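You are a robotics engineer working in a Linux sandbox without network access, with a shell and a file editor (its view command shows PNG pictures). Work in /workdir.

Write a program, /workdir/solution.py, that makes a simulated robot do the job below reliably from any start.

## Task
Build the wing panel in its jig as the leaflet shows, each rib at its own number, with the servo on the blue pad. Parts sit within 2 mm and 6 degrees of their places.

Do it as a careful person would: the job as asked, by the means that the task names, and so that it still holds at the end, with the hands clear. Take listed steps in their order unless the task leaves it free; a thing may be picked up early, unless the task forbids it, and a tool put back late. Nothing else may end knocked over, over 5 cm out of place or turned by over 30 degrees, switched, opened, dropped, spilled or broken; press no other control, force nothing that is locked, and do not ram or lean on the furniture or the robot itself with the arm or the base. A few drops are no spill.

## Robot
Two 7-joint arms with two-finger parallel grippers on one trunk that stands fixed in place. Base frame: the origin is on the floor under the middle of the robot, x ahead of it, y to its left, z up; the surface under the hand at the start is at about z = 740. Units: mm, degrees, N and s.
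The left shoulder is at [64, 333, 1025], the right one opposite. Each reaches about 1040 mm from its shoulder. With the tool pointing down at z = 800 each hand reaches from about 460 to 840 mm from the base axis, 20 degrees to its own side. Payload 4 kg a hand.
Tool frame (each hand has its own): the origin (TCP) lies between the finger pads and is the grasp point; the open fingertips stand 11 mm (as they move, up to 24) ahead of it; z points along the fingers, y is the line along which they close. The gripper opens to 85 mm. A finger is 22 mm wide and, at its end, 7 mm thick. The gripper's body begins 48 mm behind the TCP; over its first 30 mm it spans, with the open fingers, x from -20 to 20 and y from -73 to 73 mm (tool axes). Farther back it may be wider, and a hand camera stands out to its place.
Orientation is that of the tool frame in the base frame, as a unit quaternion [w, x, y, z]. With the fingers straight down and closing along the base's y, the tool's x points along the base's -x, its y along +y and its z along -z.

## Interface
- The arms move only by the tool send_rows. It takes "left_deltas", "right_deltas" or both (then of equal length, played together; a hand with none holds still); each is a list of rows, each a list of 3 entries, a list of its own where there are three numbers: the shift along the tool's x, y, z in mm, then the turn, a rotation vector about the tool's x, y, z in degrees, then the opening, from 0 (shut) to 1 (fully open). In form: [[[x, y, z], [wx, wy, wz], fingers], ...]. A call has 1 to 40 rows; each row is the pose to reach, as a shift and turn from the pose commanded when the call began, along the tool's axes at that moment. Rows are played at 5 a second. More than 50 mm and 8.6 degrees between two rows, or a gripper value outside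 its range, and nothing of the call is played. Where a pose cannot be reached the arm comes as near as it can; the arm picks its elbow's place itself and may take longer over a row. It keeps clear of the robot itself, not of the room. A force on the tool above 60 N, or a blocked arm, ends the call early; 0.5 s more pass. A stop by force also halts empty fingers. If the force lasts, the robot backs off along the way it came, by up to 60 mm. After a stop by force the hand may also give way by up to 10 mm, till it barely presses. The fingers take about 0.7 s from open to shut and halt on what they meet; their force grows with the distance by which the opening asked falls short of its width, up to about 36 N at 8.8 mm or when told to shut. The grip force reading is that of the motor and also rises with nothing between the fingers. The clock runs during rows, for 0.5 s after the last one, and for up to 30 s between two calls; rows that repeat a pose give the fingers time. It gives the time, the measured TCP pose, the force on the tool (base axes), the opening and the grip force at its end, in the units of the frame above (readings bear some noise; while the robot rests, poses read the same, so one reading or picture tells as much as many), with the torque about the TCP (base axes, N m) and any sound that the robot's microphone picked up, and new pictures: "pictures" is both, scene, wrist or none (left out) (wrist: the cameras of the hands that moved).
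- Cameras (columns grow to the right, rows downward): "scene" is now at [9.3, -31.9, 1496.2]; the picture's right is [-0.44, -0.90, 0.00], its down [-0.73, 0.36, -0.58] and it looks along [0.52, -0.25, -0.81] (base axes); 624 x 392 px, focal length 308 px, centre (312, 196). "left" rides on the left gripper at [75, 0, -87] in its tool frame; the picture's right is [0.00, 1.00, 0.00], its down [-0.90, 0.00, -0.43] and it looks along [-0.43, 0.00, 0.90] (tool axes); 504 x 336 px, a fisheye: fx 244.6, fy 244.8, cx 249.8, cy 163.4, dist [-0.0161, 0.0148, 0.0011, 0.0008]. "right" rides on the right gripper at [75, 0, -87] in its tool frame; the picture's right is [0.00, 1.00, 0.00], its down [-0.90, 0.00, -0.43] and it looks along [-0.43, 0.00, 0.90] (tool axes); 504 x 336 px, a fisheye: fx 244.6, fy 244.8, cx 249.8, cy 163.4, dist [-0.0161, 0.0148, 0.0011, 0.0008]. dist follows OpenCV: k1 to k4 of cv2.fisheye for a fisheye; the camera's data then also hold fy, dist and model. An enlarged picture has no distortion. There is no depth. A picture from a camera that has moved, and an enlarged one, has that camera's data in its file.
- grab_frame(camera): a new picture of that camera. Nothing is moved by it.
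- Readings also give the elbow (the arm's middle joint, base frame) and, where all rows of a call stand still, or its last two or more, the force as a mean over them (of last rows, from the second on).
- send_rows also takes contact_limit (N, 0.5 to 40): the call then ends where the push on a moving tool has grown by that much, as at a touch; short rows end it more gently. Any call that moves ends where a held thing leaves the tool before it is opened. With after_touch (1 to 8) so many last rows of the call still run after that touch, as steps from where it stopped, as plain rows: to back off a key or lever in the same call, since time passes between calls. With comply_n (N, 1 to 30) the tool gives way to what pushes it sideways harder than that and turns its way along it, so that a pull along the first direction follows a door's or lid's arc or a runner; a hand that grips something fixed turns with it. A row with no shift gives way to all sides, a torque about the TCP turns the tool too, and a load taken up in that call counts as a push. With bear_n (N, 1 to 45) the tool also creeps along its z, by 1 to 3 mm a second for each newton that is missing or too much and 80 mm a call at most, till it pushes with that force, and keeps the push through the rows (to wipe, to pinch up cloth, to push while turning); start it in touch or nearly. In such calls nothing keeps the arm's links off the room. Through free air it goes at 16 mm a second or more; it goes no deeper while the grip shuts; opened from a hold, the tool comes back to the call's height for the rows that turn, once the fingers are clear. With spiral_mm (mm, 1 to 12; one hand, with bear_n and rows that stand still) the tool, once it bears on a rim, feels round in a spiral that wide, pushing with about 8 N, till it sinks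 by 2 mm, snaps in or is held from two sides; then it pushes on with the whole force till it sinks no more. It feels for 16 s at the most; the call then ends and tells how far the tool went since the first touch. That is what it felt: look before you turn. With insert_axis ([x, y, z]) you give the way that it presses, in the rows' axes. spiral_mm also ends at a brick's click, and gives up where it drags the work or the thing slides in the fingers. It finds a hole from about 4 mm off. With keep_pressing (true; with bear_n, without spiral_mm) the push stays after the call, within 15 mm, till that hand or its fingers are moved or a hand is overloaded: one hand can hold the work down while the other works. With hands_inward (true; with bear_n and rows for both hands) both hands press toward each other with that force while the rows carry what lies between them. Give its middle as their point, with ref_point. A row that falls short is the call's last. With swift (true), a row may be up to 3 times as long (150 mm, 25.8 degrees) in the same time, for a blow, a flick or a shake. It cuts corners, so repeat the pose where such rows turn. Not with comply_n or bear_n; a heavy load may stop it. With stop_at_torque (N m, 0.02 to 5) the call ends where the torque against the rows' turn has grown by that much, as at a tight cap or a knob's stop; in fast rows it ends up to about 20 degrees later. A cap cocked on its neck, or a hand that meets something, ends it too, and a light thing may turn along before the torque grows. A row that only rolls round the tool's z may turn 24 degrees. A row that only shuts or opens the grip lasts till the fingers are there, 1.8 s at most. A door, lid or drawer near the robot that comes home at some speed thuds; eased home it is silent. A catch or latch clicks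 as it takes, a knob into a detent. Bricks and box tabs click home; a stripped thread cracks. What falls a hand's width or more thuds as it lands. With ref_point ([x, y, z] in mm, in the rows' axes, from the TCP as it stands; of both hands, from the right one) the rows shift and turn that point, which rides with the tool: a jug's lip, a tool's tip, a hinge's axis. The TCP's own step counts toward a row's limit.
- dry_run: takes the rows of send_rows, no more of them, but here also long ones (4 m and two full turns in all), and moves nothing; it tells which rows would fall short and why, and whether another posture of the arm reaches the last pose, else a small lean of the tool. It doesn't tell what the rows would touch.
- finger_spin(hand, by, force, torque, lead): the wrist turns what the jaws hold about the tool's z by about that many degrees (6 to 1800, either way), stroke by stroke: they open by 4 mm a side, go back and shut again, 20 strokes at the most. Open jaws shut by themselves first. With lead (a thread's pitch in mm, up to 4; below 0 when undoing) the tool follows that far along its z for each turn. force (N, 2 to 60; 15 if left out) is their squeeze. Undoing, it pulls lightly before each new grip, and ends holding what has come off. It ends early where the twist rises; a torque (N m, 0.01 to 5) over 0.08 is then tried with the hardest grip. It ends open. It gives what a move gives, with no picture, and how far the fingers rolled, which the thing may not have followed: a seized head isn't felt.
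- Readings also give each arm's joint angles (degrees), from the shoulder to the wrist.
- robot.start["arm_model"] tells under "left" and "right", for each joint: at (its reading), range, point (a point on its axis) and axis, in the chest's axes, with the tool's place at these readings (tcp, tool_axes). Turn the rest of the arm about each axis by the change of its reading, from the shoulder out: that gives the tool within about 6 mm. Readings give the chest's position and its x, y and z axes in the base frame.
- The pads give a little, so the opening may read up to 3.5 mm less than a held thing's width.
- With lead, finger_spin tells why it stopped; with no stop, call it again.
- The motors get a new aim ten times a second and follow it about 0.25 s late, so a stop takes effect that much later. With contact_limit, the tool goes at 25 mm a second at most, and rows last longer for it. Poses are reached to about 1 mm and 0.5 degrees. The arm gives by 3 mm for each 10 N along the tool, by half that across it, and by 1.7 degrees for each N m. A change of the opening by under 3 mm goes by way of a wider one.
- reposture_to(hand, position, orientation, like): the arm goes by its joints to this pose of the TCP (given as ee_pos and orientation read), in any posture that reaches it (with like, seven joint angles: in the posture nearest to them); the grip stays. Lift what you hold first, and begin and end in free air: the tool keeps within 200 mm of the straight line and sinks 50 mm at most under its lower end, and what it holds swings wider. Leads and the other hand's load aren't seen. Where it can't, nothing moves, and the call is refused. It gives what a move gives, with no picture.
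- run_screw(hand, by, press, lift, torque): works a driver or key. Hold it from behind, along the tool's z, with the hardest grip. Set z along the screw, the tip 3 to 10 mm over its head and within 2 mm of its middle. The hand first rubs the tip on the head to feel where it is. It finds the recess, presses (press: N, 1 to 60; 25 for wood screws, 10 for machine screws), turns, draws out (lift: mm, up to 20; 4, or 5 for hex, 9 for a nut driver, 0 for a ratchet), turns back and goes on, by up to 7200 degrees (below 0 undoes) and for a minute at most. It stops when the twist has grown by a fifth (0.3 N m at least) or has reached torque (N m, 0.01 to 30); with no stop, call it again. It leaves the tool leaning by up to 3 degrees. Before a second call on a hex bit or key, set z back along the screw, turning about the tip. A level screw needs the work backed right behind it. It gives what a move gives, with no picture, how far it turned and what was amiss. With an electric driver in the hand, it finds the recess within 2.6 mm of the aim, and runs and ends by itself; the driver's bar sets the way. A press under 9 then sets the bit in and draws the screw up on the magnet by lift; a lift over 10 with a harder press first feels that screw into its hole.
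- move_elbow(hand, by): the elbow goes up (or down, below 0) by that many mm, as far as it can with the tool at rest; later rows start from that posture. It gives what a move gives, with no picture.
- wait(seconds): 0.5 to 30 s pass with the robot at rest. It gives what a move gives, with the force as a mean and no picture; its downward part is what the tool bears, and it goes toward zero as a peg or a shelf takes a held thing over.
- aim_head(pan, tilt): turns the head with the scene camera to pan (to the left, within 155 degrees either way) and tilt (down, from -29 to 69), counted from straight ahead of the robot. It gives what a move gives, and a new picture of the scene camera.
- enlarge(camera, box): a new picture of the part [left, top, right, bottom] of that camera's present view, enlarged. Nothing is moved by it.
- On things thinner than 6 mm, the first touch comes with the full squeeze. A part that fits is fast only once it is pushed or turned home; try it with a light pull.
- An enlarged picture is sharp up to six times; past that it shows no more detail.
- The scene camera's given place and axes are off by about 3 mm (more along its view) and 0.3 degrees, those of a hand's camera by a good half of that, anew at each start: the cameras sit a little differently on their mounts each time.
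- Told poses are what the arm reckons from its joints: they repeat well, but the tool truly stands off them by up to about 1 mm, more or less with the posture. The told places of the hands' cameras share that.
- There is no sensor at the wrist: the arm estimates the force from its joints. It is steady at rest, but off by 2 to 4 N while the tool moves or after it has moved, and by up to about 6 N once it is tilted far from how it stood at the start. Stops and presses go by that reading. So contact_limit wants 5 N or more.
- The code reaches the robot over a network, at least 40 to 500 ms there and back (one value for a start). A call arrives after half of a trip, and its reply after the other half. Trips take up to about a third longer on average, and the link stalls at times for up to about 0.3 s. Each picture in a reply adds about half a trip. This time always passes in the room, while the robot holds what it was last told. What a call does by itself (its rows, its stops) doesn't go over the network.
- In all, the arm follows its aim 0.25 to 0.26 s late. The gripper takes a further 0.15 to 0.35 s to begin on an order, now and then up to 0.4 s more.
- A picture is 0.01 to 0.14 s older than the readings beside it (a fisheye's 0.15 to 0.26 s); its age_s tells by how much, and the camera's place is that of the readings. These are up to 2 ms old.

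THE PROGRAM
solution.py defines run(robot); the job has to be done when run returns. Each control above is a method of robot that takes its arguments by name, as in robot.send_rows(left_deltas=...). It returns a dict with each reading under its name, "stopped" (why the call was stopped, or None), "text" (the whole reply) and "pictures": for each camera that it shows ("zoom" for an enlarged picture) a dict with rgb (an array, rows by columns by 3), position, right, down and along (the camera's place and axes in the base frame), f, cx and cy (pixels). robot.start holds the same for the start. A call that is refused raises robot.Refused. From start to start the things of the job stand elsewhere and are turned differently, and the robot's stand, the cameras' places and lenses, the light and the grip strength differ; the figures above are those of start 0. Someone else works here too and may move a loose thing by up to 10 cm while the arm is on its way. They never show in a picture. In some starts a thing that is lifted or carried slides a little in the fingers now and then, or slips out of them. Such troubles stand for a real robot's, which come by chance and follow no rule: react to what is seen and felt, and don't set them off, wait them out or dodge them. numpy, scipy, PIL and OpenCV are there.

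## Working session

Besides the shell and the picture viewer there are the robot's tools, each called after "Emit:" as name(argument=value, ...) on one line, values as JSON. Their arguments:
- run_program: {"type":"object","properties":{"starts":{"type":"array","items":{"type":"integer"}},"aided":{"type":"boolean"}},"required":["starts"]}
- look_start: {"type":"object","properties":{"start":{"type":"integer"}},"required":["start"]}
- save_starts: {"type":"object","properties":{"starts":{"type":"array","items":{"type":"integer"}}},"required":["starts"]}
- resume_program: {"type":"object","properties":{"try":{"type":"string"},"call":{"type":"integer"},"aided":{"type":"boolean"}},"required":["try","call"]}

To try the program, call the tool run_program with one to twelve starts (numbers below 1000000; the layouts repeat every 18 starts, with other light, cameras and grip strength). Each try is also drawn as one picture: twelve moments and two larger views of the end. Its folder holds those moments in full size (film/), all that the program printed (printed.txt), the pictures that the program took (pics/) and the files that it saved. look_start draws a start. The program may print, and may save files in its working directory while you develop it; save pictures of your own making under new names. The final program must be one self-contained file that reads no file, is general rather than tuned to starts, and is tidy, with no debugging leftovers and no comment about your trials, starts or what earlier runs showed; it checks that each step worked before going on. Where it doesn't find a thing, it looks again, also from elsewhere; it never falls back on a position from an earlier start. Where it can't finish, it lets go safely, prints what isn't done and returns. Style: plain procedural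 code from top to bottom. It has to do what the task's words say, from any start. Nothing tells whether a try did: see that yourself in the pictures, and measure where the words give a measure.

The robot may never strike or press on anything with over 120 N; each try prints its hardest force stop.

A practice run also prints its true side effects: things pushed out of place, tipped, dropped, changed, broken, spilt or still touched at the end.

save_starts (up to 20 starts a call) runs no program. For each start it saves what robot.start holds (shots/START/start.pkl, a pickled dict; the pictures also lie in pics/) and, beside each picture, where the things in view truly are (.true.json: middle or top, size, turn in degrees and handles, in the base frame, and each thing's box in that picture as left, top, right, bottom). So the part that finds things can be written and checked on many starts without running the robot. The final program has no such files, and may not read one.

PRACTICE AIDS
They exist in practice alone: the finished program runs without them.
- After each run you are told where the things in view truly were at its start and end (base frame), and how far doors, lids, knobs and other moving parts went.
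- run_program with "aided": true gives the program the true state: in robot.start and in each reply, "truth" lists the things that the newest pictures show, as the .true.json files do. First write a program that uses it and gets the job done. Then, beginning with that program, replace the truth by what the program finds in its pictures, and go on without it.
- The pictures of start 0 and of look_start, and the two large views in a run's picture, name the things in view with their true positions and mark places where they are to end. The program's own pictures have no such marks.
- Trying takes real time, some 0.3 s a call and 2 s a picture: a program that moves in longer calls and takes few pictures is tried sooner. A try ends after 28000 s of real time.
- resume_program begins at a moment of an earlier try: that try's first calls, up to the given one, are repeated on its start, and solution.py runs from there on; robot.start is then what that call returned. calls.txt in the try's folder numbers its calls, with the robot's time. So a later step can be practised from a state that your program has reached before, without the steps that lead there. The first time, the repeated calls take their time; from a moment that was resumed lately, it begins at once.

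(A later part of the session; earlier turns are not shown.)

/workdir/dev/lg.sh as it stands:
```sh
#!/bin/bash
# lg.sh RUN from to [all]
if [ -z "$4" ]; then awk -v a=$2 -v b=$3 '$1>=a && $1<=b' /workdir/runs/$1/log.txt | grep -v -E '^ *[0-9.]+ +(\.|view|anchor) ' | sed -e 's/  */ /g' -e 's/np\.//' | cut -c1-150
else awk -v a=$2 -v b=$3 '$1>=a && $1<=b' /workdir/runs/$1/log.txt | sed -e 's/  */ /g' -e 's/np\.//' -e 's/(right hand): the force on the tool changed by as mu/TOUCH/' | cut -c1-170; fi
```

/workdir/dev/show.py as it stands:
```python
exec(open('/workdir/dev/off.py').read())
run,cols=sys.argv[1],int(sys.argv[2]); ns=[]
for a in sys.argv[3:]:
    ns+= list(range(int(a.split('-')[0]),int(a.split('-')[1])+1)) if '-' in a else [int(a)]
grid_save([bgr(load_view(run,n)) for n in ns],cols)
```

```bash
cd /workdir; cat dev/t_end.py; cat dev/t_lay.py; cat dev/t_srch.py; cat dev/tip.py
```

```text
import sys; args=sys.argv[1:]; __name__='x'
exec(open('/workdir/dev/t_lay.py').read())
def end_shift(cell, part, pose, views, dbg=None):
    steps = np.arange(-60, 25.1, 0.25)
    shifts = steps[steps >= -25]
    score = -(shifts / 10) ** 2
    for view in views:
        eye = view['pose'][:3, 3]
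        for end in (-1, 1):
            sight = np.abs(apply(inverse(pose), eye) - (end * SPAN / 2, 0, 0)) + 1e-6
            overhang = sight[0] * np.min(part['size'][1:] / 2 / sight[1:])
            points = apply(pose, np.outer(end * (SPAN / 2 + overhang + steps), (1, 0, 0)))
            pixels = project(view, points)
            shown = in_picture(view, pixels) & ~hidden(eye, points, placed(cell, [part]) + view['hands'], 0.5)
            if np.sum(shown & (steps < -20)) > 30 and sight[0] < 0.85*length(sight):
                red, green, blue = np.log(sample(view['image'], pixels) + 15).T
                tone = np.c_[red - green, blue - green, 0.35 * green]
                unlike = np.sum((tone - np.median(tone[shown & (steps < -20)], 0)) ** 2, 1)
                gains = np.cumsum(shown * (0.5 - unlike / (unlike + 0.15 ** 2)))[steps >= -25]
                w=min(3, length(pixels[240] - pixels[244]))
                score += 0.25 * w * gains[::end]
                if dbg is not None: dbg.append('%d%s:%.1f'%(view['id'],'+-'[end<0],shifts[np.argmax(gains[::end])]))
    weights = np.exp(3 * (score - score.max()))
    return weights @ shifts / weights.sum()
import re
for run in args:
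    lines=open('/workdir/runs/%s/log.txt'%run).read().split('\n')
    start=int(run.split('start')[1]); tc,out=truth_cell(start%18)
    vs=[]; print('==',run); seen=set()
    for l in lines:
        w=l.split()
        if len(w)<2: continue
        if w[1]=='view': vs.append(int(w[2]))
        if w[1]=='grasp':
            name=' '.join(w[2:4])
            if name in seen or name.startswith('rib') or name.startswith('servo'): continue
            seen.add(name)
            v=[load_view(run,n) for n in vs[-2:]]
            cell=off_cell(v[0]['jig'],v[0]['poses']); p=P(cell,name); v=[anchor(cell,x) for x in v]
            f=match(cell,p,p['pose'],v,(2,2,2),3.0); pose=f['pose']
            T=min((q['pose'] for q in tc['parts']),key=lambda T:length(T[:3,3]-pose[:3,3]))
            err=lambda pose:(pose[:3,3]-T[:3,3])@pose[:3,0]
            dbg=[]
            r=[err(pose@shift(d,0,0)@shift(end_shift(cell,p,pose@shift(d,0,0),v,dbg if d==0 else None),0,0)) for d in (0,-10,10)]
            print('  loose',name,'fit %.1f'%err(pose),'ends',np.round(r,1),*dbg)
        if w[1]=='SEAT' and w[2] in('carbon','front','rear') and 'True' in w[2:5]:
            name=' '.join(w[2:4])
            v=[load_view(run,n) for n in vs[-2:]]
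            cell=off_cell(v[0]['jig'],v[0]['poses']); p=P(cell,name); v=[anchor(cell,x) for x in v]
            pose=match(cell,p,p['pose'],v,(1,1,1),3.0)['pose']; dbg=[]
            Y=lambda pose:apply(inverse(cell['jig']['pose']),pose[:3,3])[1]
            r=[Y(pose@shift(d,0,0)@shift(end_shift(cell,p,pose@shift(d,0,0),v,dbg if d==0 else None),0,0)) for d in (0,-8,8)]
            print('  seat',name,'fit %.1f'%Y(pose),'ends',np.round(r,1),*dbg)
    v=[load_view(run,n) for n in vs[-4:]]
    cell=off_cell(v[0]['jig'],v[0]['poses']); v=[anchor(cell,x) for x in v]
    for p in cell['parts']:
        if p['size'][0]==SPAN and p['pose'] is not None:
            pose=match(cell,p,p['pose'],v,(1.2,1.2,1.2),3.0)['pose']; dbg=[]
            Y=lambda pose:apply(inverse(cell['jig']['pose']),pose[:3,3])[1]
            r=[Y(pose@shift(d,0,0)@shift(end_shift(cell,p,pose@shift(d,0,0),v,dbg if d==0 else None),0,0)) for d in (0,-8,8)]
            print('  final',p['name'],'fit %.1f'%Y(pose),'ends',np.round(r,1))
exec(open('/workdir/dev/off.py').read())
NAMES={'leading edge strip':'leading edge','dark comb spar':'dark comb','red comb spar':'red comb','trailing edge strip':'trailing edge','carbon spar':'carbon spar'}
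def truth_cell(start):
    things={}
    for cam in ('scene','left','right'):
        for t in json.load(open('/workdir/shots/%d/pics/000_%s.true.json'%(start,cam)))['things']:
            things[(t['name'],tuple(t['centre']))]=t
    things=list(things.values())
    r1=[t for t in things if t['name']=='wing rib' and abs(t['size'][1]-170)<1][0]
    J=shift(r1['centre'][0]-102,r1['centre'][1]-305,767)
    cell=off_cell(J)
    for p in cell['parts']: p['pose']=J@p['rack']
    st=sorted([t for t in things if 'stringer' in t['name']],key=lambda t:-t['centre'][1])
    out=[]
    for t in things:
        n=NAMES.get(t['name']) or ('servo' if 'servo' in t['name'] else None)
        if 'stringer' in t['name']: n='front stringer' if t is st[0] else 'rear stringer'
        if not n: continue
        p=P(cell,n); pose=shift(t['centre'])@yaw(t['yaw']+(180 if n in('leading edge','trailing edge') else 0)+(90 if n=='servo' else 0))
        if length(pose[:3,3]-p['pose'][:3,3])>4:
            p['pose']=resting(cell,p,pose); out.append((p,t))
    return cell,out
def Js(cell,pose):
    p=inverse(cell['jig']['pose'])@pose
    return '%s y%.1f p%.1f r%.0f'%(np.round(p[:3,3],1),bearing(p[:3,0]),np.degrees(np.arcsin(p[2,0])),roll_of(p))
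if __name__=='__main__':
  for start in map(int,sys.argv[1:]):
    cell,out=truth_cell(start); print('== start',start,cell['jig']['pose'][:2,3])
    for p,t in out: print('   ',p['name'],Js(cell,p['pose']),'true z',t['centre'][2]-767,'tilt',t['tilt'])
    for p in cell['parts']:
        t0=time.time()
        first=uppermost(cell,intruder(cell,p) or p)
        g=plan_grasp(cell,first)
        if first is not p: print('    FIRST',first['name'],'for',p['name'])
        if g is None: print('   NONE',p['name'],'%.0fs'%(time.time()-t0))
        elif g['cost']>2 or any(p is q for q,_ in out): print('   ',p['name'],'cost %.1f open %.1f at %.0f'%(g['cost'],g['opening'],held_at(g['grip'])),g['grounded'],'h%.0f s%.0f'%(swing_and_heading(g['tool'])[1],length(swing_and_heading(g['tool'])[0])),'%.0fs'%(time.time()-t0))
        p['pose']=cell['jig']['pose']@p['place']
import sys; args=sys.argv[1:]; __name__='x'
exec(open('/workdir/dev/t_lay.py').read())
import re
def LV(run,n):
    v=load_view(run,n); return v
for run in args:
    start=int(run.split('start')[1])
    tc,out=truth_cell(start%18)
    lines=open('/workdir/runs/%s/log.txt'%run).read().split('\n')
    segs=[]; cur=None
    for l in lines:
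        w=l.split()
        if len(w)<2: continue
        if w[1]=='=====': break
        if w[1]=='SEARCH': cur=dict(name=' '.join(w[2:]),views=[]); segs.append(cur)
        if w[1]=='view' and cur: cur['views'].append(int(w[2]))
    cell=off_cell(LV(run,5)['jig'])
    print('==',run)
    for p,t in out: print('   truth',p['name'],Js(tc,p['pose']))
    it=iter([5,6,7,8]); look=lambda *a,**k:[anchor(cell,LV(run,next(it)))]
    _m=match
    def match(*a,**k):
        r=_m(*a,**k); R.append(r); return r
    R=[]
    survey(cell)
    print('   survey', ' '.join('%.2f/%.2f'%(r['share'],r['colour']) for r in R),'lost',[p['name'] for p in cell['parts'] if p['pose'] is None])
    match=_m
    for s in segs:
        p=P(cell,s['name']); t0=time.time()
        if p['pose'] is not None: print('   skip',s['name']); continue
        vs=[anchor(cell,LV(run,n)) for n in s['views'][:8]]
        calls=[]
        def close_views(c,part,pose):
            calls.append(pose); return vs[4:]
        _id=identify
        def identify(*a):
            r=_id(*a); print('      rough',Js(cell,calls[-1]),'->',r['part']['name'],'%.2f %.2f %.2f'%(r['score'],r['share'],r['colour']),Js(cell,r['pose'])); return r
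        last=np.clip(apply(inverse(cell['jig']['pose']), p['last'][:3, 3])[:2], (-120, -520), (110, 340))
        ok=search_at(cell,p,last,vs[:4]); identify=_id
        print('   search',s['name'],ok,ok and Js(cell,p['pose']),'%.0fs'%(time.time()-t0))
# ---- development: tip parts over on purpose
import os
_PLAN = {(534, -552, 992): {'dark comb': (0, -520, 0, 0, 45), 'trailing edge': 'flip', 'rib 1': (20, -520, 0, 10, 40), 'stop': 'rib 3'},
 (407, -558, 1099): {'red comb': (10, -215, 22, 0, 40), 'leading edge': (-20, -640, 8, 0, -50), 'rib 2': (30, 60, 50, 0, 40), 'stop': 'rib 4'},
 (429, -498, 1099): {'rib 1': (20, -60, 48, 0, -40), 'rib 3': (40, 130, 55, 0, 0), 'rib 4': (0, 220, 28, 0, -40), 'stop': 'rib 6'}}
_advance0 = advance
def advance(cell, part):
    key = tuple(int(round(x)) for x in cell['robot'].start['right_ee_pos'])
    plan = _PLAN.get(key)
    if plan is None: return _advance0(cell, part)
    if part['name'] == plan['stop']: raise KeyboardInterrupt
    how = plan.pop(part['name'], None)
    if how is None: return _advance0(cell, part)
    log('INJECT', part['name'], how)
    park_left(cell); locate(cell, part); fetch(cell, part)
    if how == 'flip':
        part['grip'] = part['grip'] @ roll(180) @ yaw(180)
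        turn_over(cell, part); put_aside(cell, part); forget(part); return
    x, y, z, hd, angle = how
    pose = cell['jig']['pose'] @ shift(x, y, z) @ yaw(hd) @ roll(angle)
    carry(cell, part, pose); haul(cell, part, pose, step=10)
    part['grip'] = None
    let_go(cell, 'right', finger_gap(cell, 'right') + 14)
_run0 = run
def run(robot):
    print(os.getcwd())
    try: _run0(robot)
    except KeyboardInterrupt: print('test over')
```

```bash
cd /workdir; dev/lg.sh 015_start26 1070 1120 all; dev/lg.sh 015_start26 1120 1430; python3 dev/t_lay.py 8
```

```text
1070.8 . r 6 [ 0.9 -29.9 100.5] h90 s16 res [-0.3 -0.4 -6.3 -0.1 -0. -0. ] F [1.2, -0.7, -1.6] gap 10.0 
1070.8 view 239 right 
1070.8 view 240 left zoom
1070.8 confirm carbon spar True 0.78/0.29 268 [ 0.9 0.4 28.6] y90.1 p0.0 r-0 S
1070.8 SEAT carbon spar True [ 0.94 0.38 0.09 0. -0.37 0.09] True
1070.8 ===== front stringer
1076.2 . l 18 [-197.5 809.9 312.5] h-90 s50 res [ 1.1 -0.6 0.8 0.2 0.1 -0.1] F [0.9, 0.9, 2.9] gap 85.2 
1081.5 . r 22 [ 43. -268. 95.] h-44 s23 res [ 0.5 0.4 -0.2 0.1 0.4 -0. ] F [1.4, -0.1, -0.8] gap 85.2 
1084.7 . r 12 [ 62.3 -376. 95.4] h-105 s40 res [ 0.6 0.3 -0.7 0. 0.2 0.3] F [1.6, -1.5, -0.2] gap 85.2 
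1086.3 . r 4 [ 62.3 -376.1 43.5] h-105 s40 res [-0.3 -0.1 -0.4 0.1 0.1 -0.1] F [1.7, -2.1, -1.1] gap 85.2 
1086.3 view 241 right 
1086.3 anchor 0.00 0
1088.3 . r 4 [ 62.3 -376. 95.4] h-105 s40 res [ 0.6 0. -0.5 0. 0.1 -0.1] F [0.8, -0.4, -0.3] gap 85.2 
1090.7 . r 8 [ 43.1 -413.7 95.4] h-90 s10 res [ 0.3 0.2 -0. -0.1 0.1 -0.1] F [1.1, -0.8, -0.7] gap 85.2 
1092.1 . r 3 [ 43. -413.8 72.5] h-90 s10 res [ 0. 0.5 -0.4 -0.1 0.1 -0.1] F [0.5, -0.9, -0.7] gap 85.2 
1092.1 view 242 right 
1092.1 anchor 0.00 0
1092.1 confirm front stringer True 0.94/0.60 266 [ 42.3 -448.9 -17.4] y166.8 p2.5 r0 
1092.1 grasp front stringer ('cost 1.7 open 16.0 w 4.0', True, array([19.1, -0. , -0.3]), 'h-13 s6')
1094.1 . r 3 [ 43.1 -413.6 95.4] h-90 s10 res [-0.4 0.3 0.5 -0.2 -0. -0.1] F [1.6, 0.1, -0.7] gap 85.2 
1097.5 . r 13 [ 17.3 -442.9 95.4] h-13 s6 res [-0.7 -0.1 0.2 0.2 0.2 0.1] F [0.1, 0.1, -0.5] gap 16.4 
1099.2 . r 4 [ 17.3 -442.9 51.8] h-13 s6 res [ 0.5 0.1 -0.5 0.1 0.2 -0.1] F [0.5, 0.5, -0.2] gap 16.4 
1099.2 view 243 right 
1101.2 . r 4 [ 19.2 -443.7 30.9] h-13 s6 res [ 0. -0.4 0.3 0.1 0.2 -0.1] F [1.1, -1.4, -0.4] gap 16.4 
1105.5 . r 15 [ 21.4 -444.3 3. ] h-13 s6 res [-0.1 -0.1 4.7 -0.1 -0.1 0. ] F [0.9, -0.4, 0.5] gap 16.4 row 15 TOUCH
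1106.9 . r 3 [ 21.3 -444.3 6.5] h-13 s6 res [ 0.1 -0.2 1.2 -0.1 -0.1 -0. ] F [1.3, -0.8, 1.8] gap 16.4 
1113.2 . r 4 [ 21.3 -444.4 6.9] h-13 s6 res [ 0.9 2.2 0.4 0.1 -0.1 0. ] F [2.2, 1.1, 3.5] gap 7.6 
1115.7 . r 4 [ 22.2 -442.2 7.3] h-13 s6 res [-0.1 0.2 0.1 -0.1 0. -0.1] F [0.7, -1.5, 0.4] gap 15.6 
1117.7 . r 6 [ 17.8 -441.1 52.1] h-13 s6 res [-1.2 -1.8 -0.8 -0.2 0. -0.1] F [0.9, 0.0, -0.3] gap 15.6 
1117.7 SETBACK in take the fingers missed it
1117.7 INSPECT
1119.3 . r 4 [ 16.6 -442.9 95.4] h-13 s6 res [-0.2 -0.4 -0.4 -0. 0. 0. ] F [1.2, -0.7, -1.2] gap 15.6 
1139.2 confirm dark comb True 0.70/0.56 235 [ 0.4 0.4 16.6] y-89.9 p0.0 r1 S
1139.2 confirm red comb True 0.79/0.99 557 [52.4 0. 14.6] y-90.0 p-0.0 r1 S
1139.2 confirm leading edge True 0.60/0.93 542 [-46.4 -0.4 14.8] y90.0 p-0.1 r3 S
1139.2 confirm trailing edge True 0.54/0.99 614 [114.1 -0. 12.7] y81.0 p0.0 r-2 S
1139.2 confirm rib 1 True 0.84/0.99 301 [ 43.4 151.7 20.6] y-0.5 p-0.1 r2 S
1139.2 confirm rib 2 True 0.83/0.94 379 [ 40.5 113.8 20.8] y-0.5 p-0.2 r0 S
1139.2 confirm rib 3 True 0.75/0.99 371 [37.6 76.1 20.5] y-0.6 p-0.2 r2 S
1139.2 confirm rib 4 True 0.71/0.98 339 [34.3 38.1 20.3] y-0.4 p-0.0 r-1 S
1139.2 confirm rib 5 True 0.77/0.93 343 [31.5 0.3 20.2] y-0.5 p-0.1 r-1 S
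1139.2 confirm rib 6 True 0.73/0.99 346 [ 28.4 -37.6 20.4] y-0.7 p0.1 r1 S
1139.2 confirm rib 7 True 0.68/0.99 333 [ 25.5 -75.4 20.5] y-0.6 p-0.3 r0 S
1139.2 confirm rib 8 True 0.81/0.99 305 [ 22.5 -113.4 20.9] y-0.4 p0.0 r-1 S
1139.2 confirm rib 9 True 0.81/0.96 230 [ 19.6 -151.3 20.6] y-0.5 p-0.1 r-1 S
1139.2 confirm servo True 0.84/1.00 149 [27. 19.9 19. ] y-90.0 p-0.6 r0 S
1139.2 confirm carbon spar True 0.71/0.67 616 [ 0.8 1. 28.5] y90.0 p-0.1 r4 S
1139.2 INSPECTED unseated ['front stringer', 'rear stringer'] lost ['front stringer']
1139.2 SEARCH front stringer [ 42.3 -448.9 -17.4] y166.8 p2.5 r0
1163.6 confirm rear stringer True 0.55/1.00 672 [ 42.5 -449.4 -18.9] y166.6 p3.6 r86 
1176.5 identify [ 57.1 -453.2 -18. ] y166.5 p2.3 r0 -> front stringer 0.60 0.60/0.87 [ 16.5 -443.6 -16.5] y166.4 p2.8 r90
1176.5 SEARCHED front stringer True [ 16.5 -443.6 -16.5] y166.4 p2.8 r90
1176.5 ===== front stringer
1197.7 confirm front stringer True 0.61/0.90 293 [ 17.9 -444.1 -15.2] y166.5 p2.3 r90 
1197.7 grasp front stringer ('cost 1.7 open 16.0 w 4.0', True, array([19. , -2.5, 0. ]), 'h-13 s6')
1221.8 SETBACK in take the fingers missed it
1221.8 INSPECT
1243.0 confirm dark comb True 0.69/0.58 220 [ 0.4 0.1 16.7] y-90.0 p0.0 r1 S
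1243.0 confirm red comb True 0.78/0.99 537 [52.4 0.2 14.7] y-90.0 p0.0 r1 S
1243.0 confirm leading edge True 0.59/0.92 546 [-46.4 -0.6 14.8] y90.0 p-0.1 r3 S
1243.0 confirm trailing edge True 0.54/0.99 607 [114.2 0.1 12.7] y81.0 p0.0 r-2 S
1243.0 confirm rib 1 True 0.84/0.99 302 [ 43.5 151.7 20.6] y-0.4 p-0.2 r2 S
1243.0 confirm rib 2 True 0.83/0.95 382 [ 40.5 113.7 21. ] y-0.5 p-0.1 r0 S
1243.0 confirm rib 3 True 0.75/1.00 373 [37.6 76. 20.6] y-0.6 p-0.3 r2 S
1243.0 confirm rib 4 True 0.71/0.93 339 [34.7 38.1 20.1] y-0.4 p-0.2 r-0 S
1243.0 confirm rib 5 True 0.78/0.94 348 [31.5 0.3 20.1] y-0.5 p-0.1 r-0 S
1243.0 confirm rib 6 True 0.72/0.99 349 [ 28.4 -37.6 20.4] y-0.7 p-0.1 r1 S
1243.0 confirm rib 7 True 0.69/0.99 333 [ 25.5 -75.5 20.5] y-0.6 p-0.3 r-1 S
1243.0 confirm rib 8 True 0.82/0.99 305 [ 22.6 -113.4 20.9] y-0.4 p0.0 r-0 S
1243.0 confirm rib 9 True 0.78/0.96 231 [ 19.6 -151.2 20.6] y-0.5 p-0.2 r-1 S
1243.0 confirm servo True 0.84/1.00 150 [27. 20. 19.1] y-90.0 p-0.9 r-0 S
1243.0 confirm carbon spar True 0.69/0.66 616 [ 0.8 1.1 28.6] y90.0 p-0.1 r6 S
1243.0 INSPECTED unseated ['front stringer', 'rear stringer'] lost ['front stringer']
1243.0 SEARCH front stringer [ 17.9 -444.1 -15.2] y166.5 p2.3 r90
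1267.4 confirm rear stringer True 0.60/0.98 673 [ 42.6 -450.3 -17.6] y166.2 p2.5 r90 
1285.4 identify [ 46.6 -446.9 -14.8] y166.2 p2.5 r-62 -> front stringer 0.65 0.70/0.99 [ 63.1 -450.9 -15.7] y166.4 p2.2 r8
1285.4 SEARCHED front stringer True [ 63.1 -450.9 -15.7] y166.4 p2.2 r8
1285.4 ===== front stringer
1306.1 confirm front stringer True 0.75/0.99 321 [ 63.7 -451.8 -15.1] y166.3 p2.2 r15 
1306.1 grasp front stringer ('cost 2.6 open 16.5 w 4.0', True, array([19.1, 0.2, -1.4]), 'h-13 s9')
1326.0 SETBACK in take the fingers missed it
1326.0 INSPECT
1347.3 confirm dark comb True 0.68/0.52 224 [ 0.4 0.3 16.9] y-90.0 p0.1 r1 S
1347.3 confirm red comb True 0.78/0.99 538 [52.4 0.2 14.7] y-90.0 p0.1 r1 S
1347.3 confirm leading edge True 0.59/0.93 546 [-46.4 -0.5 14.8] y90.0 p-0.1 r3 S
1347.3 confirm trailing edge True 0.55/0.99 605 [114.1 0.1 12.8] y81.0 p-0.0 r-2 S
1347.3 confirm rib 1 True 0.84/0.99 300 [ 43.4 151.6 20.7] y-0.4 p-0.2 r2 S
1347.3 confirm rib 2 True 0.83/0.97 381 [ 40.6 113.8 20.8] y-0.5 p-0.1 r1 S
1347.3 confirm rib 3 True 0.75/0.99 377 [37.6 76.1 20.4] y-0.6 p-0.3 r2 S
1347.3 confirm rib 4 True 0.72/0.95 335 [34.5 38.1 20.1] y-0.4 p-0.0 r-1 S
1347.3 confirm rib 5 True 0.79/0.96 346 [31.5 0.3 20.1] y-0.5 p-0.0 r-0 S
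1347.3 confirm rib 6 True 0.73/0.99 346 [ 28.4 -37.6 20.3] y-0.6 p0.1 r1 S
1347.3 confirm rib 7 True 0.71/0.99 334 [ 25.6 -75.5 20.3] y-0.6 p-0.4 r-0 S
1347.3 confirm rib 8 True 0.81/0.97 301 [ 22.6 -113.4 20.8] y-0.4 p0.0 r-0 S
1347.3 confirm rib 9 True 0.80/0.96 231 [ 19.6 -151.2 20.6] y-0.5 p-0.3 r-1 S
1347.3 confirm servo True 0.87/1.00 151 [27.1 20. 19.1] y-90.0 p-0.7 r0 S
1347.3 confirm carbon spar True 0.70/0.65 616 [ 0.7 0.9 28.6] y90.0 p0.0 r6 S
1347.3 INSPECTED unseated ['front stringer', 'rear stringer'] lost ['front stringer']
1347.3 SEARCH front stringer [ 63.7 -451.8 -15.1] y166.3 p2.2 r15
1363.8 confirm rear stringer True 0.57/1.00 680 [ 42.3 -451. -17.6] y166.4 p2.3 r90 
1376.4 identify [ 60.5 -459. -18.6] y165.0 p2.1 r-0 -> front stringer 0.81 0.82/1.00 [ 42.7 -454.1 -18. ] y164.9 p2.3 r0
1376.4 SEARCHED front stringer True [ 42.7 -454.1 -18. ] y164.9 p2.3 r0
1376.4 ===== front stringer
1397.6 confirm front stringer True 0.83/1.00 297 [ 42.2 -454.3 -18. ] y165.0 p2.3 r0 
1397.6 grasp front stringer ('cost 3.4 open 16.0 w 4.0', True, array([95. , -0. , -3.1]), 'h-15 s2')
1423.0 SETBACK in take the fingers missed it
1423.0 INSPECT
== start 8 [ 620. -330.]
    carbon spar [ 114.  -425.   -15.5] y159.0 p0.0 r0 true z -16.0 tilt 0
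    front stringer [  64.  -444.   -16.5] y167.0 p2.8 r0 true z -17.0 tilt 11
    rear stringer [  43.  -448.   -17.3] y-13.0 p-2.5 r0 true z -17.0 tilt 10
    rib 7 cost 2.2 open 15.0 at 1 False h0 s0 1s
    carbon spar cost 2.8 open 17.0 at 11 True h-21 s16 0s
    front stringer cost 26.7 open 17.7 at 162 True h-12 s45 1s
    rear stringer cost 1.7 open 16.0 at -20 True h-13 s5 0s
```

```bash
cd /workdir; dev/lg.sh 015_start26 60 247 | grep -v " rib "; python3 dev/show.py 015_start26 3 241 242 243
```

```text
 63.5 confirm dark comb True 0.76/0.92 410 [ 19.9 -262.6 0.5] y-0.0 p0.0 r-0 
 63.5 confirm red comb True 0.72/0.94 448 [ 19.7 -291.9 -1.5] y-0.1 p0.0 r-0 
 63.5 confirm leading edge True 0.90/0.82 258 [ 19.7 -232. -1.5] y0.0 p0.0 r0 
 63.5 confirm trailing edge True 0.82/1.00 356 [ 20. -327.6 -3.5] y0.0 p0.0 r0 
 63.5 confirm carbon spar False 0.10/0.02 348 None 
 63.5 confirm front stringer False 0.27/0.00 332 None 
 63.5 confirm rear stringer False 0.36/0.20 348 None 
 63.5 SEARCH servo [-130. 100. -4.] y0.0 p0.0 r-0
 103.7 identify [-121.4 148.8 -12. ] y159.1 p-0.0 r-0 -> servo 0.82 0.82/1.00 [-121.4 148.6 -12. ] y159.1 p0.0 r0
 103.7 SEARCHED servo True [-121.4 148.6 -12. ] y159.1 p0.0 r0
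 103.7 SEARCH carbon spar [ 20. -364. -3.5] y0.0 p0.0 r-0
 132.3 confirm dark comb True 0.76/0.91 673 [ 19.9 -263.1 0.5] y-0.0 p0.0 r-0 
 132.3 confirm red comb True 0.69/0.97 800 [ 19.6 -291.9 -1.5] y0.0 p0.0 r-0 
 132.3 confirm leading edge True 0.89/0.78 425 [ 19.7 -232.1 -1.5] y0.0 p0.0 r-0 
 132.3 confirm trailing edge True 0.85/1.00 660 [ 20. -327.6 -3.5] y-0.0 p0.0 r-0 
 151.5 identify [ 114.3 -424.2 -15.5] y-21.4 p0.0 r-0 -> carbon spar 0.69 0.69/0.94 [ 114.3 -424.5 -15.5] y-21.5 p-0.0 r-0
 151.5 SEARCHED carbon spar True [ 114.3 -424.5 -15.5] y-21.5 p-0.0 r-0
 151.5 SEARCH front stringer [ 20. -393. -4.] y0.0 p0.0 r-0
 178.7 confirm dark comb True 0.82/0.86 607 [ 19.8 -263. 0.5] y0.0 p0.0 r-0 
 178.7 confirm red comb True 0.79/0.99 765 [ 19.6 -292.3 -1.5] y0.0 p-0.0 r-0 
 178.7 confirm leading edge True 0.86/0.66 344 [ 19.4 -232. -1.5] y0.0 p0.0 r-0 
 178.7 confirm trailing edge True 0.91/1.00 639 [ 20.3 -327.9 -3.5] y0.0 p-0.0 r0 
 178.7 confirm carbon spar True 0.81/0.96 648 [ 114.1 -424.3 -15.5] y-21.3 p-0.0 r0 
 198.0 identify [ 51.1 -449.7 -17.6] y166.6 p2.5 r-0 -> front stringer 0.74 0.74/1.00 [ 42.8 -448. -17.3] y166.6 p2.5 r-0
 198.0 SEARCHED front stringer True [ 42.8 -448. -17.3] y166.6 p2.5 r-0
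 198.0 SEARCH rear stringer [ 20. -422. -4.] y0.0 p0.0 r-0
 227.3 confirm dark comb True 0.85/0.68 441 [ 19.9 -262.3 0.5] y0.1 p-0.0 r-0 
 227.3 confirm red comb True 0.80/0.91 620 [ 19.7 -292. -1.5] y0.0 p0.0 r-0 
 227.3 confirm trailing edge True 0.93/1.00 627 [ 19.7 -328. -3.5] y0.0 p0.0 r-0 
 227.3 confirm carbon spar True 0.77/0.97 653 [ 114.1 -424.5 -15.5] y-21.3 p-0.0 r-0 
 227.3 confirm front stringer True 0.84/1.00 672 [ 42.9 -447.7 -17.2] y166.7 p2.6 r0 
 246.8 identify [ 63.4 -444. -16.5] y167.0 p2.8 r-0 -> rear stringer 0.81 0.81/0.60 [ 41.7 -447.1 -17.2] y167.1 p2.6 r90
 246.8 SEARCHED rear stringer True [ 41.7 -447.1 -17.2] y167.1 p2.6 r90
 246.8 ===== dark comb
```

View /workdir/v/m.png

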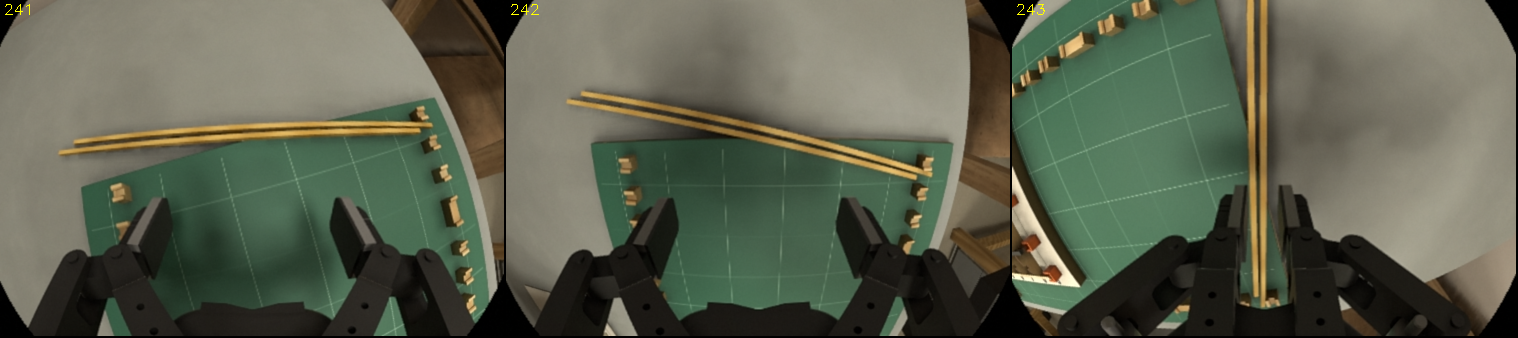

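```bash
cd /workdir; grep -n "SETBACK\|=====\|SEARCH\|INJECT" runs/015_start14/log.txt | tail -12; echo; grep -n "SETBACK" runs/015_start25/log.txt runs/015_start3/log.txt runs/015_start6/log.txt runs/015_start29/log.txt runs/015_start28/log.txt runs/015_start19/log.txt runs/015_start22/log.txt
```

```text
538: 692.1 ===== rib 4
570: 748.9 ===== rib 4
596: 786.2 SETBACK in check_hold it slipped out of the fingers
619: 813.5 SEARCH rib 8 [-81.7 244.4  54. ] y-0.1 p0.0 r0
644: 856.6 SEARCHED rib 8 True [-81.4 244.2   0.5] y-0.2 p-0.0 r-0
645: 856.6 ===== rib 4
677: 914.9 ===== rib 4
709: 961.2 ===== rib 4
741:1007.3 ===== rib 4
773:1054.9 ===== rib 4
805:1103.4 ===== rib 4
837:1150.4 ===== rib 4

runs/015_start25/log.txt:348: 424.1 SETBACK in take the fingers missed it
runs/015_start25/log.txt:689: 834.0 SETBACK in fetch there is no room for the fingers
runs/015_start25/log.txt:792: 974.0 SETBACK in check_hold it slipped out of the fingers
runs/015_start3/log.txt:87: 137.8 SETBACK in haul it did not get through
runs/015_start3/log.txt:341: 504.1 SETBACK in check_hold it slipped out of the fingers
runs/015_start3/log.txt:407: 613.0 SETBACK in measure_held it does not show in the fingers
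runs/015_start3/log.txt:500: 747.5 SETBACK in haul it did not get through
runs/015_start29/log.txt:563: 666.3 SETBACK in check_hold it slipped out of the fingers
runs/015_start29/log.txt:742: 902.8 SETBACK in check_hold it slipped out of the fingers
```

```bash
cd /workdir; dev/lg.sh 015_start14 600 1300 | grep -v " S$" | head -80; cat runs/015_start14/printed.txt
```

```text
 600.4 held 0.84 152 err [ 0.54 -0.1 15.55 -0.15 0.02 0.04] tip [-11.1 0.4 -0.7] chg 0.2
 604.9 held 0.72 134 err [-0.06 -0.13 -0.5 -0.57 0.04 0.11] tip [-11. 0.4 -0.7] chg 0.2
 604.9 LOWER rib 3 True
 609.0 SEAT rib 3 True [ 0.1 0.16 -0.25 -1.18 0. 0.03] True
 609.0 INJECT rib 4 (0, 220, 28, 0, -40)
 623.0 confirm rib 4 True 0.75/1.00 204 [101.4 344.8 0.5] y-0.0 p-0.0 r-0 
 623.0 grasp rib 4 ('cost 0.3 open 15.0 w 3.0', False, array([-8., 0., -1.]), 'h-0 s0')
 644.6 SEARCH rib 4 [ -0. 219.9 28.2] y-0.1 p-0.1 r-40
 670.3 confirm rib 5 True 0.72/0.89 205 [-81.8 363.8 0.5] y0.1 p-0.0 r-0 
 670.3 confirm rib 6 True 0.71/0.98 342 [-81.8 284. 0.5] y0.0 p-0.0 r-0 
 670.3 confirm rib 8 True 0.72/0.96 315 [-81.9 244.2 0.5] y0.1 p-0.0 r-0 
 670.3 confirm rib 9 True 0.71/0.98 237 [-81.9 323.7 0.5] y0.1 p-0.0 r-0 
 692.1 identify [ -0.3 209.7 -16.5] y-1.7 p-0.0 r90 -> rib 4 0.81 0.83/1.00 [ -0.3 209.8 -16.5] y-1.7 p0.0 r90
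 692.1 SEARCHED rib 4 True [ -0.3 209.8 -16.5] y-1.7 p0.0 r90
 692.1 ===== rib 4
 715.0 confirm rib 4 True 0.80/1.00 231 [ -0.3 209.9 -16.5] y-1.7 p0.0 r90 
 715.0 grasp rib 4 None
 726.5 confirm rib 8 True 0.73/0.99 172 [-81.5 244.2 0.5] y0.0 p-0.0 r-0 
 726.5 grasp rib 8 ('cost 0.3 open 15.0 w 3.0', False, array([ 4., -0., -1.]), 'h0 s0')
 748.9 PUTASIDE rib 8 [-82. 245. 0.5] y-0.0 p-0.0 r-0
 748.9 ===== rib 4
 760.2 confirm rib 4 True 0.81/1.00 231 [ -0.3 209.9 -16.5] y-1.7 p0.0 r90 
 760.2 grasp rib 4 None
 771.5 confirm rib 8 True 0.73/0.99 174 [-81.7 244.5 0.5] y-0.1 p-0.0 r-0 
 771.5 grasp rib 8 ('cost 1.6 open 15.0 w 3.0', False, array([ 9. , 0. , -1.4]), 'h-0 s10')
 786.2 SETBACK in check_hold it slipped out of the fingers
 786.2 INSPECT
 813.5 INSPECTED unseated ['rib 4', 'rib 5', 'rib 6'] lost ['rib 8']
 813.5 SEARCH rib 8 [-81.7 244.4 54. ] y-0.1 p0.0 r0
 835.8 confirm rib 4 True 0.86/0.99 433 [ -0.2 209.8 -16.5] y-1.7 p0.0 r90 
 835.8 confirm rib 5 True 0.73/0.88 386 [-81.4 363.6 0.5] y0.1 p-0.0 r-0 
 835.8 confirm rib 6 True 0.70/0.98 379 [-81.6 284.1 0.5] y0.0 p-0.0 r-0 
 835.8 confirm rib 7 True 0.76/0.91 285 [-81.6 403.5 0.5] y0.1 p-0.0 r-0 
 835.8 confirm rib 9 True 0.71/0.97 340 [-81.6 323.9 0.5] y-0.1 p-0.0 r-0 
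 856.6 identify [-81.4 244.2 0.5] y-0.2 p-0.0 r-0 -> rib 8 0.72 0.72/0.96 [-81.4 244.2 0.5] y-0.2 p-0.0 r-0
 856.6 SEARCHED rib 8 True [-81.4 244.2 0.5] y-0.2 p-0.0 r-0
 856.6 ===== rib 4
 879.9 confirm rib 4 True 0.80/0.99 231 [ -0.2 209.9 -16.5] y-1.7 p-0.0 r90 
 879.9 grasp rib 4 None
 891.5 confirm rib 8 True 0.74/0.99 174 [-81.3 244.1 0.5] y-0.1 p-0.0 r-0 
 891.5 grasp rib 8 ('cost 1.6 open 15.0 w 3.0', False, array([-6. , 0. , -0.6]), 'h-0 s8')
 914.9 PUTASIDE rib 8 [-82. 245. 0.5] y-0.0 p-0.0 r-0
 914.9 ===== rib 4
 926.4 confirm rib 4 True 0.81/0.99 231 [ -0.3 209.9 -16.5] y-1.7 p-0.0 r90 
 926.4 grasp rib 4 None
 937.7 confirm rib 8 True 0.73/0.99 174 [-81.5 244.7 0.5] y-0.0 p0.0 r-0 
 937.7 grasp rib 8 ('cost 1.7 open 15.0 w 3.0', False, array([-36. , 0. , -0.6]), 'h-0 s0')
 961.2 PUTASIDE rib 8 [-82. 245. 0.5] y-0.0 p-0.0 r-0
 961.2 ===== rib 4
 972.2 confirm rib 4 True 0.82/1.00 231 [ -0.2 209.9 -16.5] y-1.6 p-0.0 r90 
 972.2 grasp rib 4 None
 983.5 confirm rib 8 True 0.73/0.99 172 [-82.4 244.7 0.5] y0.0 p-0.0 r-0 
 983.5 grasp rib 8 ('cost 1.8 open 15.0 w 3.0', False, array([19. , 0. , -2.1]), 'h0 s8')
1007.3 PUTASIDE rib 8 [-82. 245. 0.5] y-0.0 p-0.0 r-0
1007.3 ===== rib 4
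1018.7 confirm rib 4 True 0.80/1.00 231 [ -0.3 209.9 -16.5] y-1.7 p-0.0 r90 
1018.7 grasp rib 4 None
1030.3 confirm rib 8 True 0.74/0.99 172 [-81.6 244.7 0.5] y-0.0 p-0.0 r-0 
1030.3 grasp rib 8 ('cost 2.4 open 15.0 w 3.0', False, array([ 9. , 0. , -1.4]), 'h0 s16')
1054.9 PUTASIDE rib 8 [-82. 245. 0.5] y-0.0 p-0.0 r-0
1054.9 ===== rib 4
1066.5 confirm rib 4 True 0.82/1.00 231 [ -0.3 210. -16.5] y-1.7 p-0.0 r90 
1066.5 grasp rib 4 None
1078.0 confirm rib 8 True 0.73/0.99 174 [-81.6 244.5 0.5] y-0.2 p-0.0 r-0 
1078.0 grasp rib 8 ('cost 2.8 open 15.0 w 3.0', False, array([14. , 0. , -1.4]), 'h-0 s20')
1103.4 PUTASIDE rib 8 [-82. 245. 0.5] y-0.0 p-0.0 r-0
1103.4 ===== rib 4
1114.8 confirm rib 4 True 0.82/1.00 231 [ -0.3 209.9 -16.5] y-1.6 p-0.0 r90 
1114.8 grasp rib 4 None
1126.1 confirm rib 8 True 0.74/0.99 172 [-82.6 244.7 0.5] y0.1 p-0.0 r-0 
1126.1 grasp rib 8 ('cost 2.8 open 15.0 w 3.0', False, array([-6. , -0. , -0.6]), 'h0 s20')
1150.4 PUTASIDE rib 8 [-82. 245. 0.5] y-0.0 p-0.0 r-0
1150.4 ===== rib 4
1161.8 confirm rib 4 True 0.80/1.00 231 [ -0.3 209.8 -16.5] y-1.6 p0.0 r90 
1161.8 grasp rib 4 None
1173.1 confirm rib 8 True 0.73/0.99 172 [-82.1 244.4 0.5] y0.0 p-0.0 r-0 
1173.1 grasp rib 8 ('cost 3.6 open 15.0 w 3.0', False, array([-36. , -0. , -0.6]), 'h0 s16')
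1197.6 PUTASIDE rib 8 [-82. 245. 0.5] y-0.0 p-0.0 r-0
/workdir/runs/015_start14
rib 4: it slipped out of the fingers
Not done, out of place: rib 4, rib 5, rib 6, rib 7, rib 8, rib 9, servo, carbon spar, front stringer, rear stringer
```

```bash
cd /workdir; dev/lg.sh 015_start25 385 425 all | cut -c1-140; dev/lg.sh 015_start25 805 900 | grep -v " S$"; dev/lg.sh 015_start3 110 140 all | cut -c1-150
```

```text
 386.1 . r 6 [ -3.5 -477. 10.5] h-2 s15 res [-0. 0.1 -0.2 0.1 0.1 -0.2] F [-0.8, -1.1, 0.3] gap 18.0 
 388.5 . r 10 [ -3.6 -477. -9.5] h-2 s15 res [-0. 0.2 10.2 0.1 0.1 -0.2] F [0.3, 0.1, -0.3] gap 18.0 row 9 TOUCHc
 390.3 . r 4 [ -3.6 -476.8 0.7] h-2 s15 res [ 0.6 -0.2 0.7 -0. -0. 0. ] F [0.7, 1.0, 0.1] gap 26.5 
 392.1 . r 6 [ -10.4 -486.2 44.4] h-2 s15 res [-0.1 -0.5 -0.4 -0.1 -0.1 -0.1] F [-0.6, 0.0, 0.3] gap 26.5 
 392.1 PUTASIDE trailing edge [ -0. -472. -24.5] y-0.0 p-0.0 r-0
 392.1 ===== trailing edge
 393.6 . r 4 [ -10.3 -486.3 95.1] h-2 s15 res [ 0. 0.4 -0.4 0. -0.1 0. ] F [0.3, -1.9, 0.7] gap 26.5 
 397.2 . r 15 [ 0.2 -454.2 95.1] h-90 s0 res [-0.2 0.1 -0.5 -0.2 -0. -0. ] F [0.4, -0.2, 0.3] gap 84.7 
 398.4 . r 3 [ 0.2 -454.2 69.7] h-90 s0 res [ 0.2 0.5 -0.7 -0.2 -0. 0.1] F [-0.2, -0.2, 0.0] gap 84.7 
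 398.4 view 97 right 
 398.4 anchor 0.00 0
 399.8 . r 3 [ 0.3 -454. 95.1] h-90 s0 res [-0.2 -0.1 0.5 -0.2 -0.1 0.1] F [0.2, 0.5, -1.4] gap 84.7 
 401.9 . r 7 [ 0.3 -397.8 95.1] h-90 s40 res [-0.2 -0. -0.2 0.1 -0.1 0.3] F [-0.8, -0.6, -1.2] gap 84.7 
 403.3 . r 4 [ 0.3 -397.8 36.2] h-90 s40 res [ 0.1 0.2 0.3 -0. 0. 0.1] F [1.3, 1.5, -0.9] gap 84.7 
 403.3 view 98 right 
 403.3 anchor 0.00 0
 403.3 confirm trailing edge True 0.86/0.87 368 [ -0.1 -470.5 -24.1] y-0.4 p-0.1 r-15 
 403.3 grasp trailing edge ('cost 3.3 open 26.7 w 18.0', True, array([-0. , -0. , -2.1]), 'h-0 s0')
 405.3 . r 4 [ 0.4 -397.8 95.1] h-90 s40 res [-0.1 0. -0. -0. 0. 0.1] F [0.3, -0.1, -1.7] gap 84.7 
 409.7 . r 19 [ 0.1 -470.4 95.1] h-0 s0 res [-0.4 -0.5 0.2 -0. -0.1 -0.2] F [-0.6, 0.3, -0.7] gap 26.9 
 411.1 . r 4 [ 0. -470.4 41.4] h-0 s0 res [ 0.2 0.2 -0.3 -0. -0.1 -0.2] F [0.2, -0.1, -0.1] gap 26.9 
 411.1 view 99 right 
 412.8 . r 4 [ -0. -470.9 20.4] h-0 s0 res [ 0.3 0. 0.2 -0. -0.1 -0.2] F [1.6, -1.4, 0.1] gap 26.9 
 416.6 . r 15 [ -0.1 -470.9 -7.6] h-0 s0 res [-0.1 0. 4.4 -0. -0.1 -0.2] F [-1.0, 0.2, 1.0] gap 26.9 row 15 TOUCH
 417.9 . r 3 [ -0.2 -470.8 -4.4] h-1 s0 res [ 0.2 -0.2 1.2 0. 0. 0. ] F [-0.8, -0.4, 2.4] gap 26.9 
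 420.1 . r 4 [ -0.1 -470.9 -4.1] h-1 s0 res [ 0.5 -1.6 5.4 -0.5 -0.2 0.3] F [-0.7, 0.3, 6.3] gap 0.0 
 422.3 . r 4 [ 0.4 -472.5 1.4] h-0 s0 res [ 0. 0.1 0.3 -0. 0. 0.1] F [-0.1, 0.4, -1.4] gap 26.9 
 424.1 . r 6 [ 0.3 -472.1 46.5] h-0 s0 res [-0.5 0.9 -5.7 0.3 0.6 -0. ] F [-0.4, -0.7, -1.2] gap 26.9 
 424.1 SETBACK in take the fingers missed it
 424.1 INSPECT
 808.8 held 0.88 134 err [-0.65 0.32 32.35 -0.44 -0.04 0.14] tip [-1.9 -0.1 -0.4] chg 0.9
 810.9 held 0.88 134 err [ 0.34 0.08 15.78 -0.28 -0.22 0.29] tip [-1.9 -0. -0.5] chg 0.3
 815.5 held 0.80 119 err [ 0.21 0.37 -0.38 -0.39 0.07 -0.01] tip [-2.1 -0.3 -0.6] chg 0.5
 815.5 LOWER rib 6 True
 819.2 SEAT rib 6 True [ 0.2 0.54 -0.32 -0.83 0.06 -0.22] True
 819.2 ===== rib 7
 834.0 confirm rib 7 True 0.78/1.00 186 [-81.1 405.3 0.5] y0.0 p-0.0 r-0 
 834.0 grasp rib 7 None
 834.0 grasp rib 7 None
 834.0 SETBACK in fetch there is no room for the fingers
 834.0 INSPECT
 857.7 INSPECTED unseated ['rib 7', 'rib 8', 'rib 9'] lost ['rib 7']
 857.7 SEARCH rib 7 [-81.1 405.3 0.5] y0.0 p-0.0 r-0
 880.1 confirm rib 8 True 0.71/0.95 346 [-81.5 245.5 0.5] y-0.0 p-0.0 r-0 
 880.1 confirm rib 9 True 0.70/0.99 343 [-81.5 324.7 0.5] y0.1 p-0.0 r-0 
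 895.2 identify [-81.4 404.4 0.5] y-0.0 p0.0 r-0 -> rib 7 0.74 0.74/0.99 [-81.1 404.7 0.5] y-0.0 p0.0 r-0
 895.2 SEARCHED rib 7 True [-81.1 404.7 0.5] y-0.0 p0.0 r-0
 895.2 ===== rib 7
 112.3 . r 22 [ -14.6 -174.9 94.9] h-47 s12 res [ 0.9 0.6 0.4 0.2 -0. 0.1] F [-0.8, -0.1, -1.2] gap 84.7 
 114.8 . r 9 [ 20.4 -245.4 94.7] h-90 s0 res [ 0.2 0.5 -0.3 0.1 0.1 0.3] F [-1.0, -0.6, -2.2] gap 84.7 
 114.8 view 17 right 
 117.5 . r 8 [ 20.4 -189.1 94.9] h-90 s40 res [ 0.1 0. 0.1 -0.1 -0. -0.3] F [-1.1, 0.8, -0.9] gap 84.7 
 118.8 . r 3 [ 20.4 -189.1 61.2] h-90 s40 res [-0. 0.1 -0.1 -0.1 0.1 0.1] F [-1.4, 0.0, -0.5] gap 84.7 
 118.8 view 18 right 
 118.8 confirm dark comb True 0.73/1.00 438 [ 20.2 -262.2 0.5] y0.1 p0.0 r-0 
 118.8 grasp dark comb ('cost 0.5 open 17.0 w 5.0', False, array([ 9.5, -0. , -4.6]), 'h0 s0')
 120.8 . r 3 [ 20.4 -189. 94.9] h-90 s40 res [ 0.3 0.4 0.4 -0.2 0. 0.1] F [-0.7, -0.6, -0.8] gap 84.7 
 125.3 . r 19 [ 29.7 -262.2 94.9] h0 s0 res [-0.2 0.3 0.2 -0.3 -0.1 -0.3] F [1.0, -1.0, -1.0] gap 16.8 
 126.6 . r 3 [ 29.7 -262.2 64.9] h0 s0 res [-0.2 -0.1 0.3 0.1 -0.1 0.2] F [-0.3, -0.5, -0.2] gap 16.8 
 126.6 view 19 right 
 128.5 . r 4 [ 29.7 -263.6 43.9] h0 s0 res [ 0.3 -0.3 -0.5 0.1 -0.1 0.2] F [-0.2, 0.1, -1.1] gap 16.8 
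 131.6 . r 12 [ 29.7 -263.6 19.9] h0 s0 res [-0.5 0.1 0.2 0.1 0. 0.2] F [-0.2, -1.1, -1.5] gap 16.8 
 133.7 . r 4 [ 29.5 -263.6 20. ] h0 s0 res [-0.4 0.1 0.2 0.1 0. 0.1] F [0.1, -0.6, -1.2] gap 4.8 
 135.4 . r 5 [ 29.5 -263.5 55.4] h0 s0 res [ 0.5 -0.5 -0. 0.1 -0.1 0.1] F [-1.3, -0.5, -0.4] gap 4.8 
 137.8 . r 10 [ 9.6 -533.8 49.5] h0 s45 res [ 9.8 144.3 3.8 -24. -0. -0.2] F [-0.8, -1.0, 0.4] gap 4.8 h right hand out of reach, approached as far as
 137.8 SETBACK in haul it did not get through
 139.1 . r 3 [ 19.6 -389.6 54.5] h-0 s21 res [ 0.5 0.1 0.6 -0.1 -0.1 -0. ] F [-0.4, -0.7, -0.8] gap 4.8 
```

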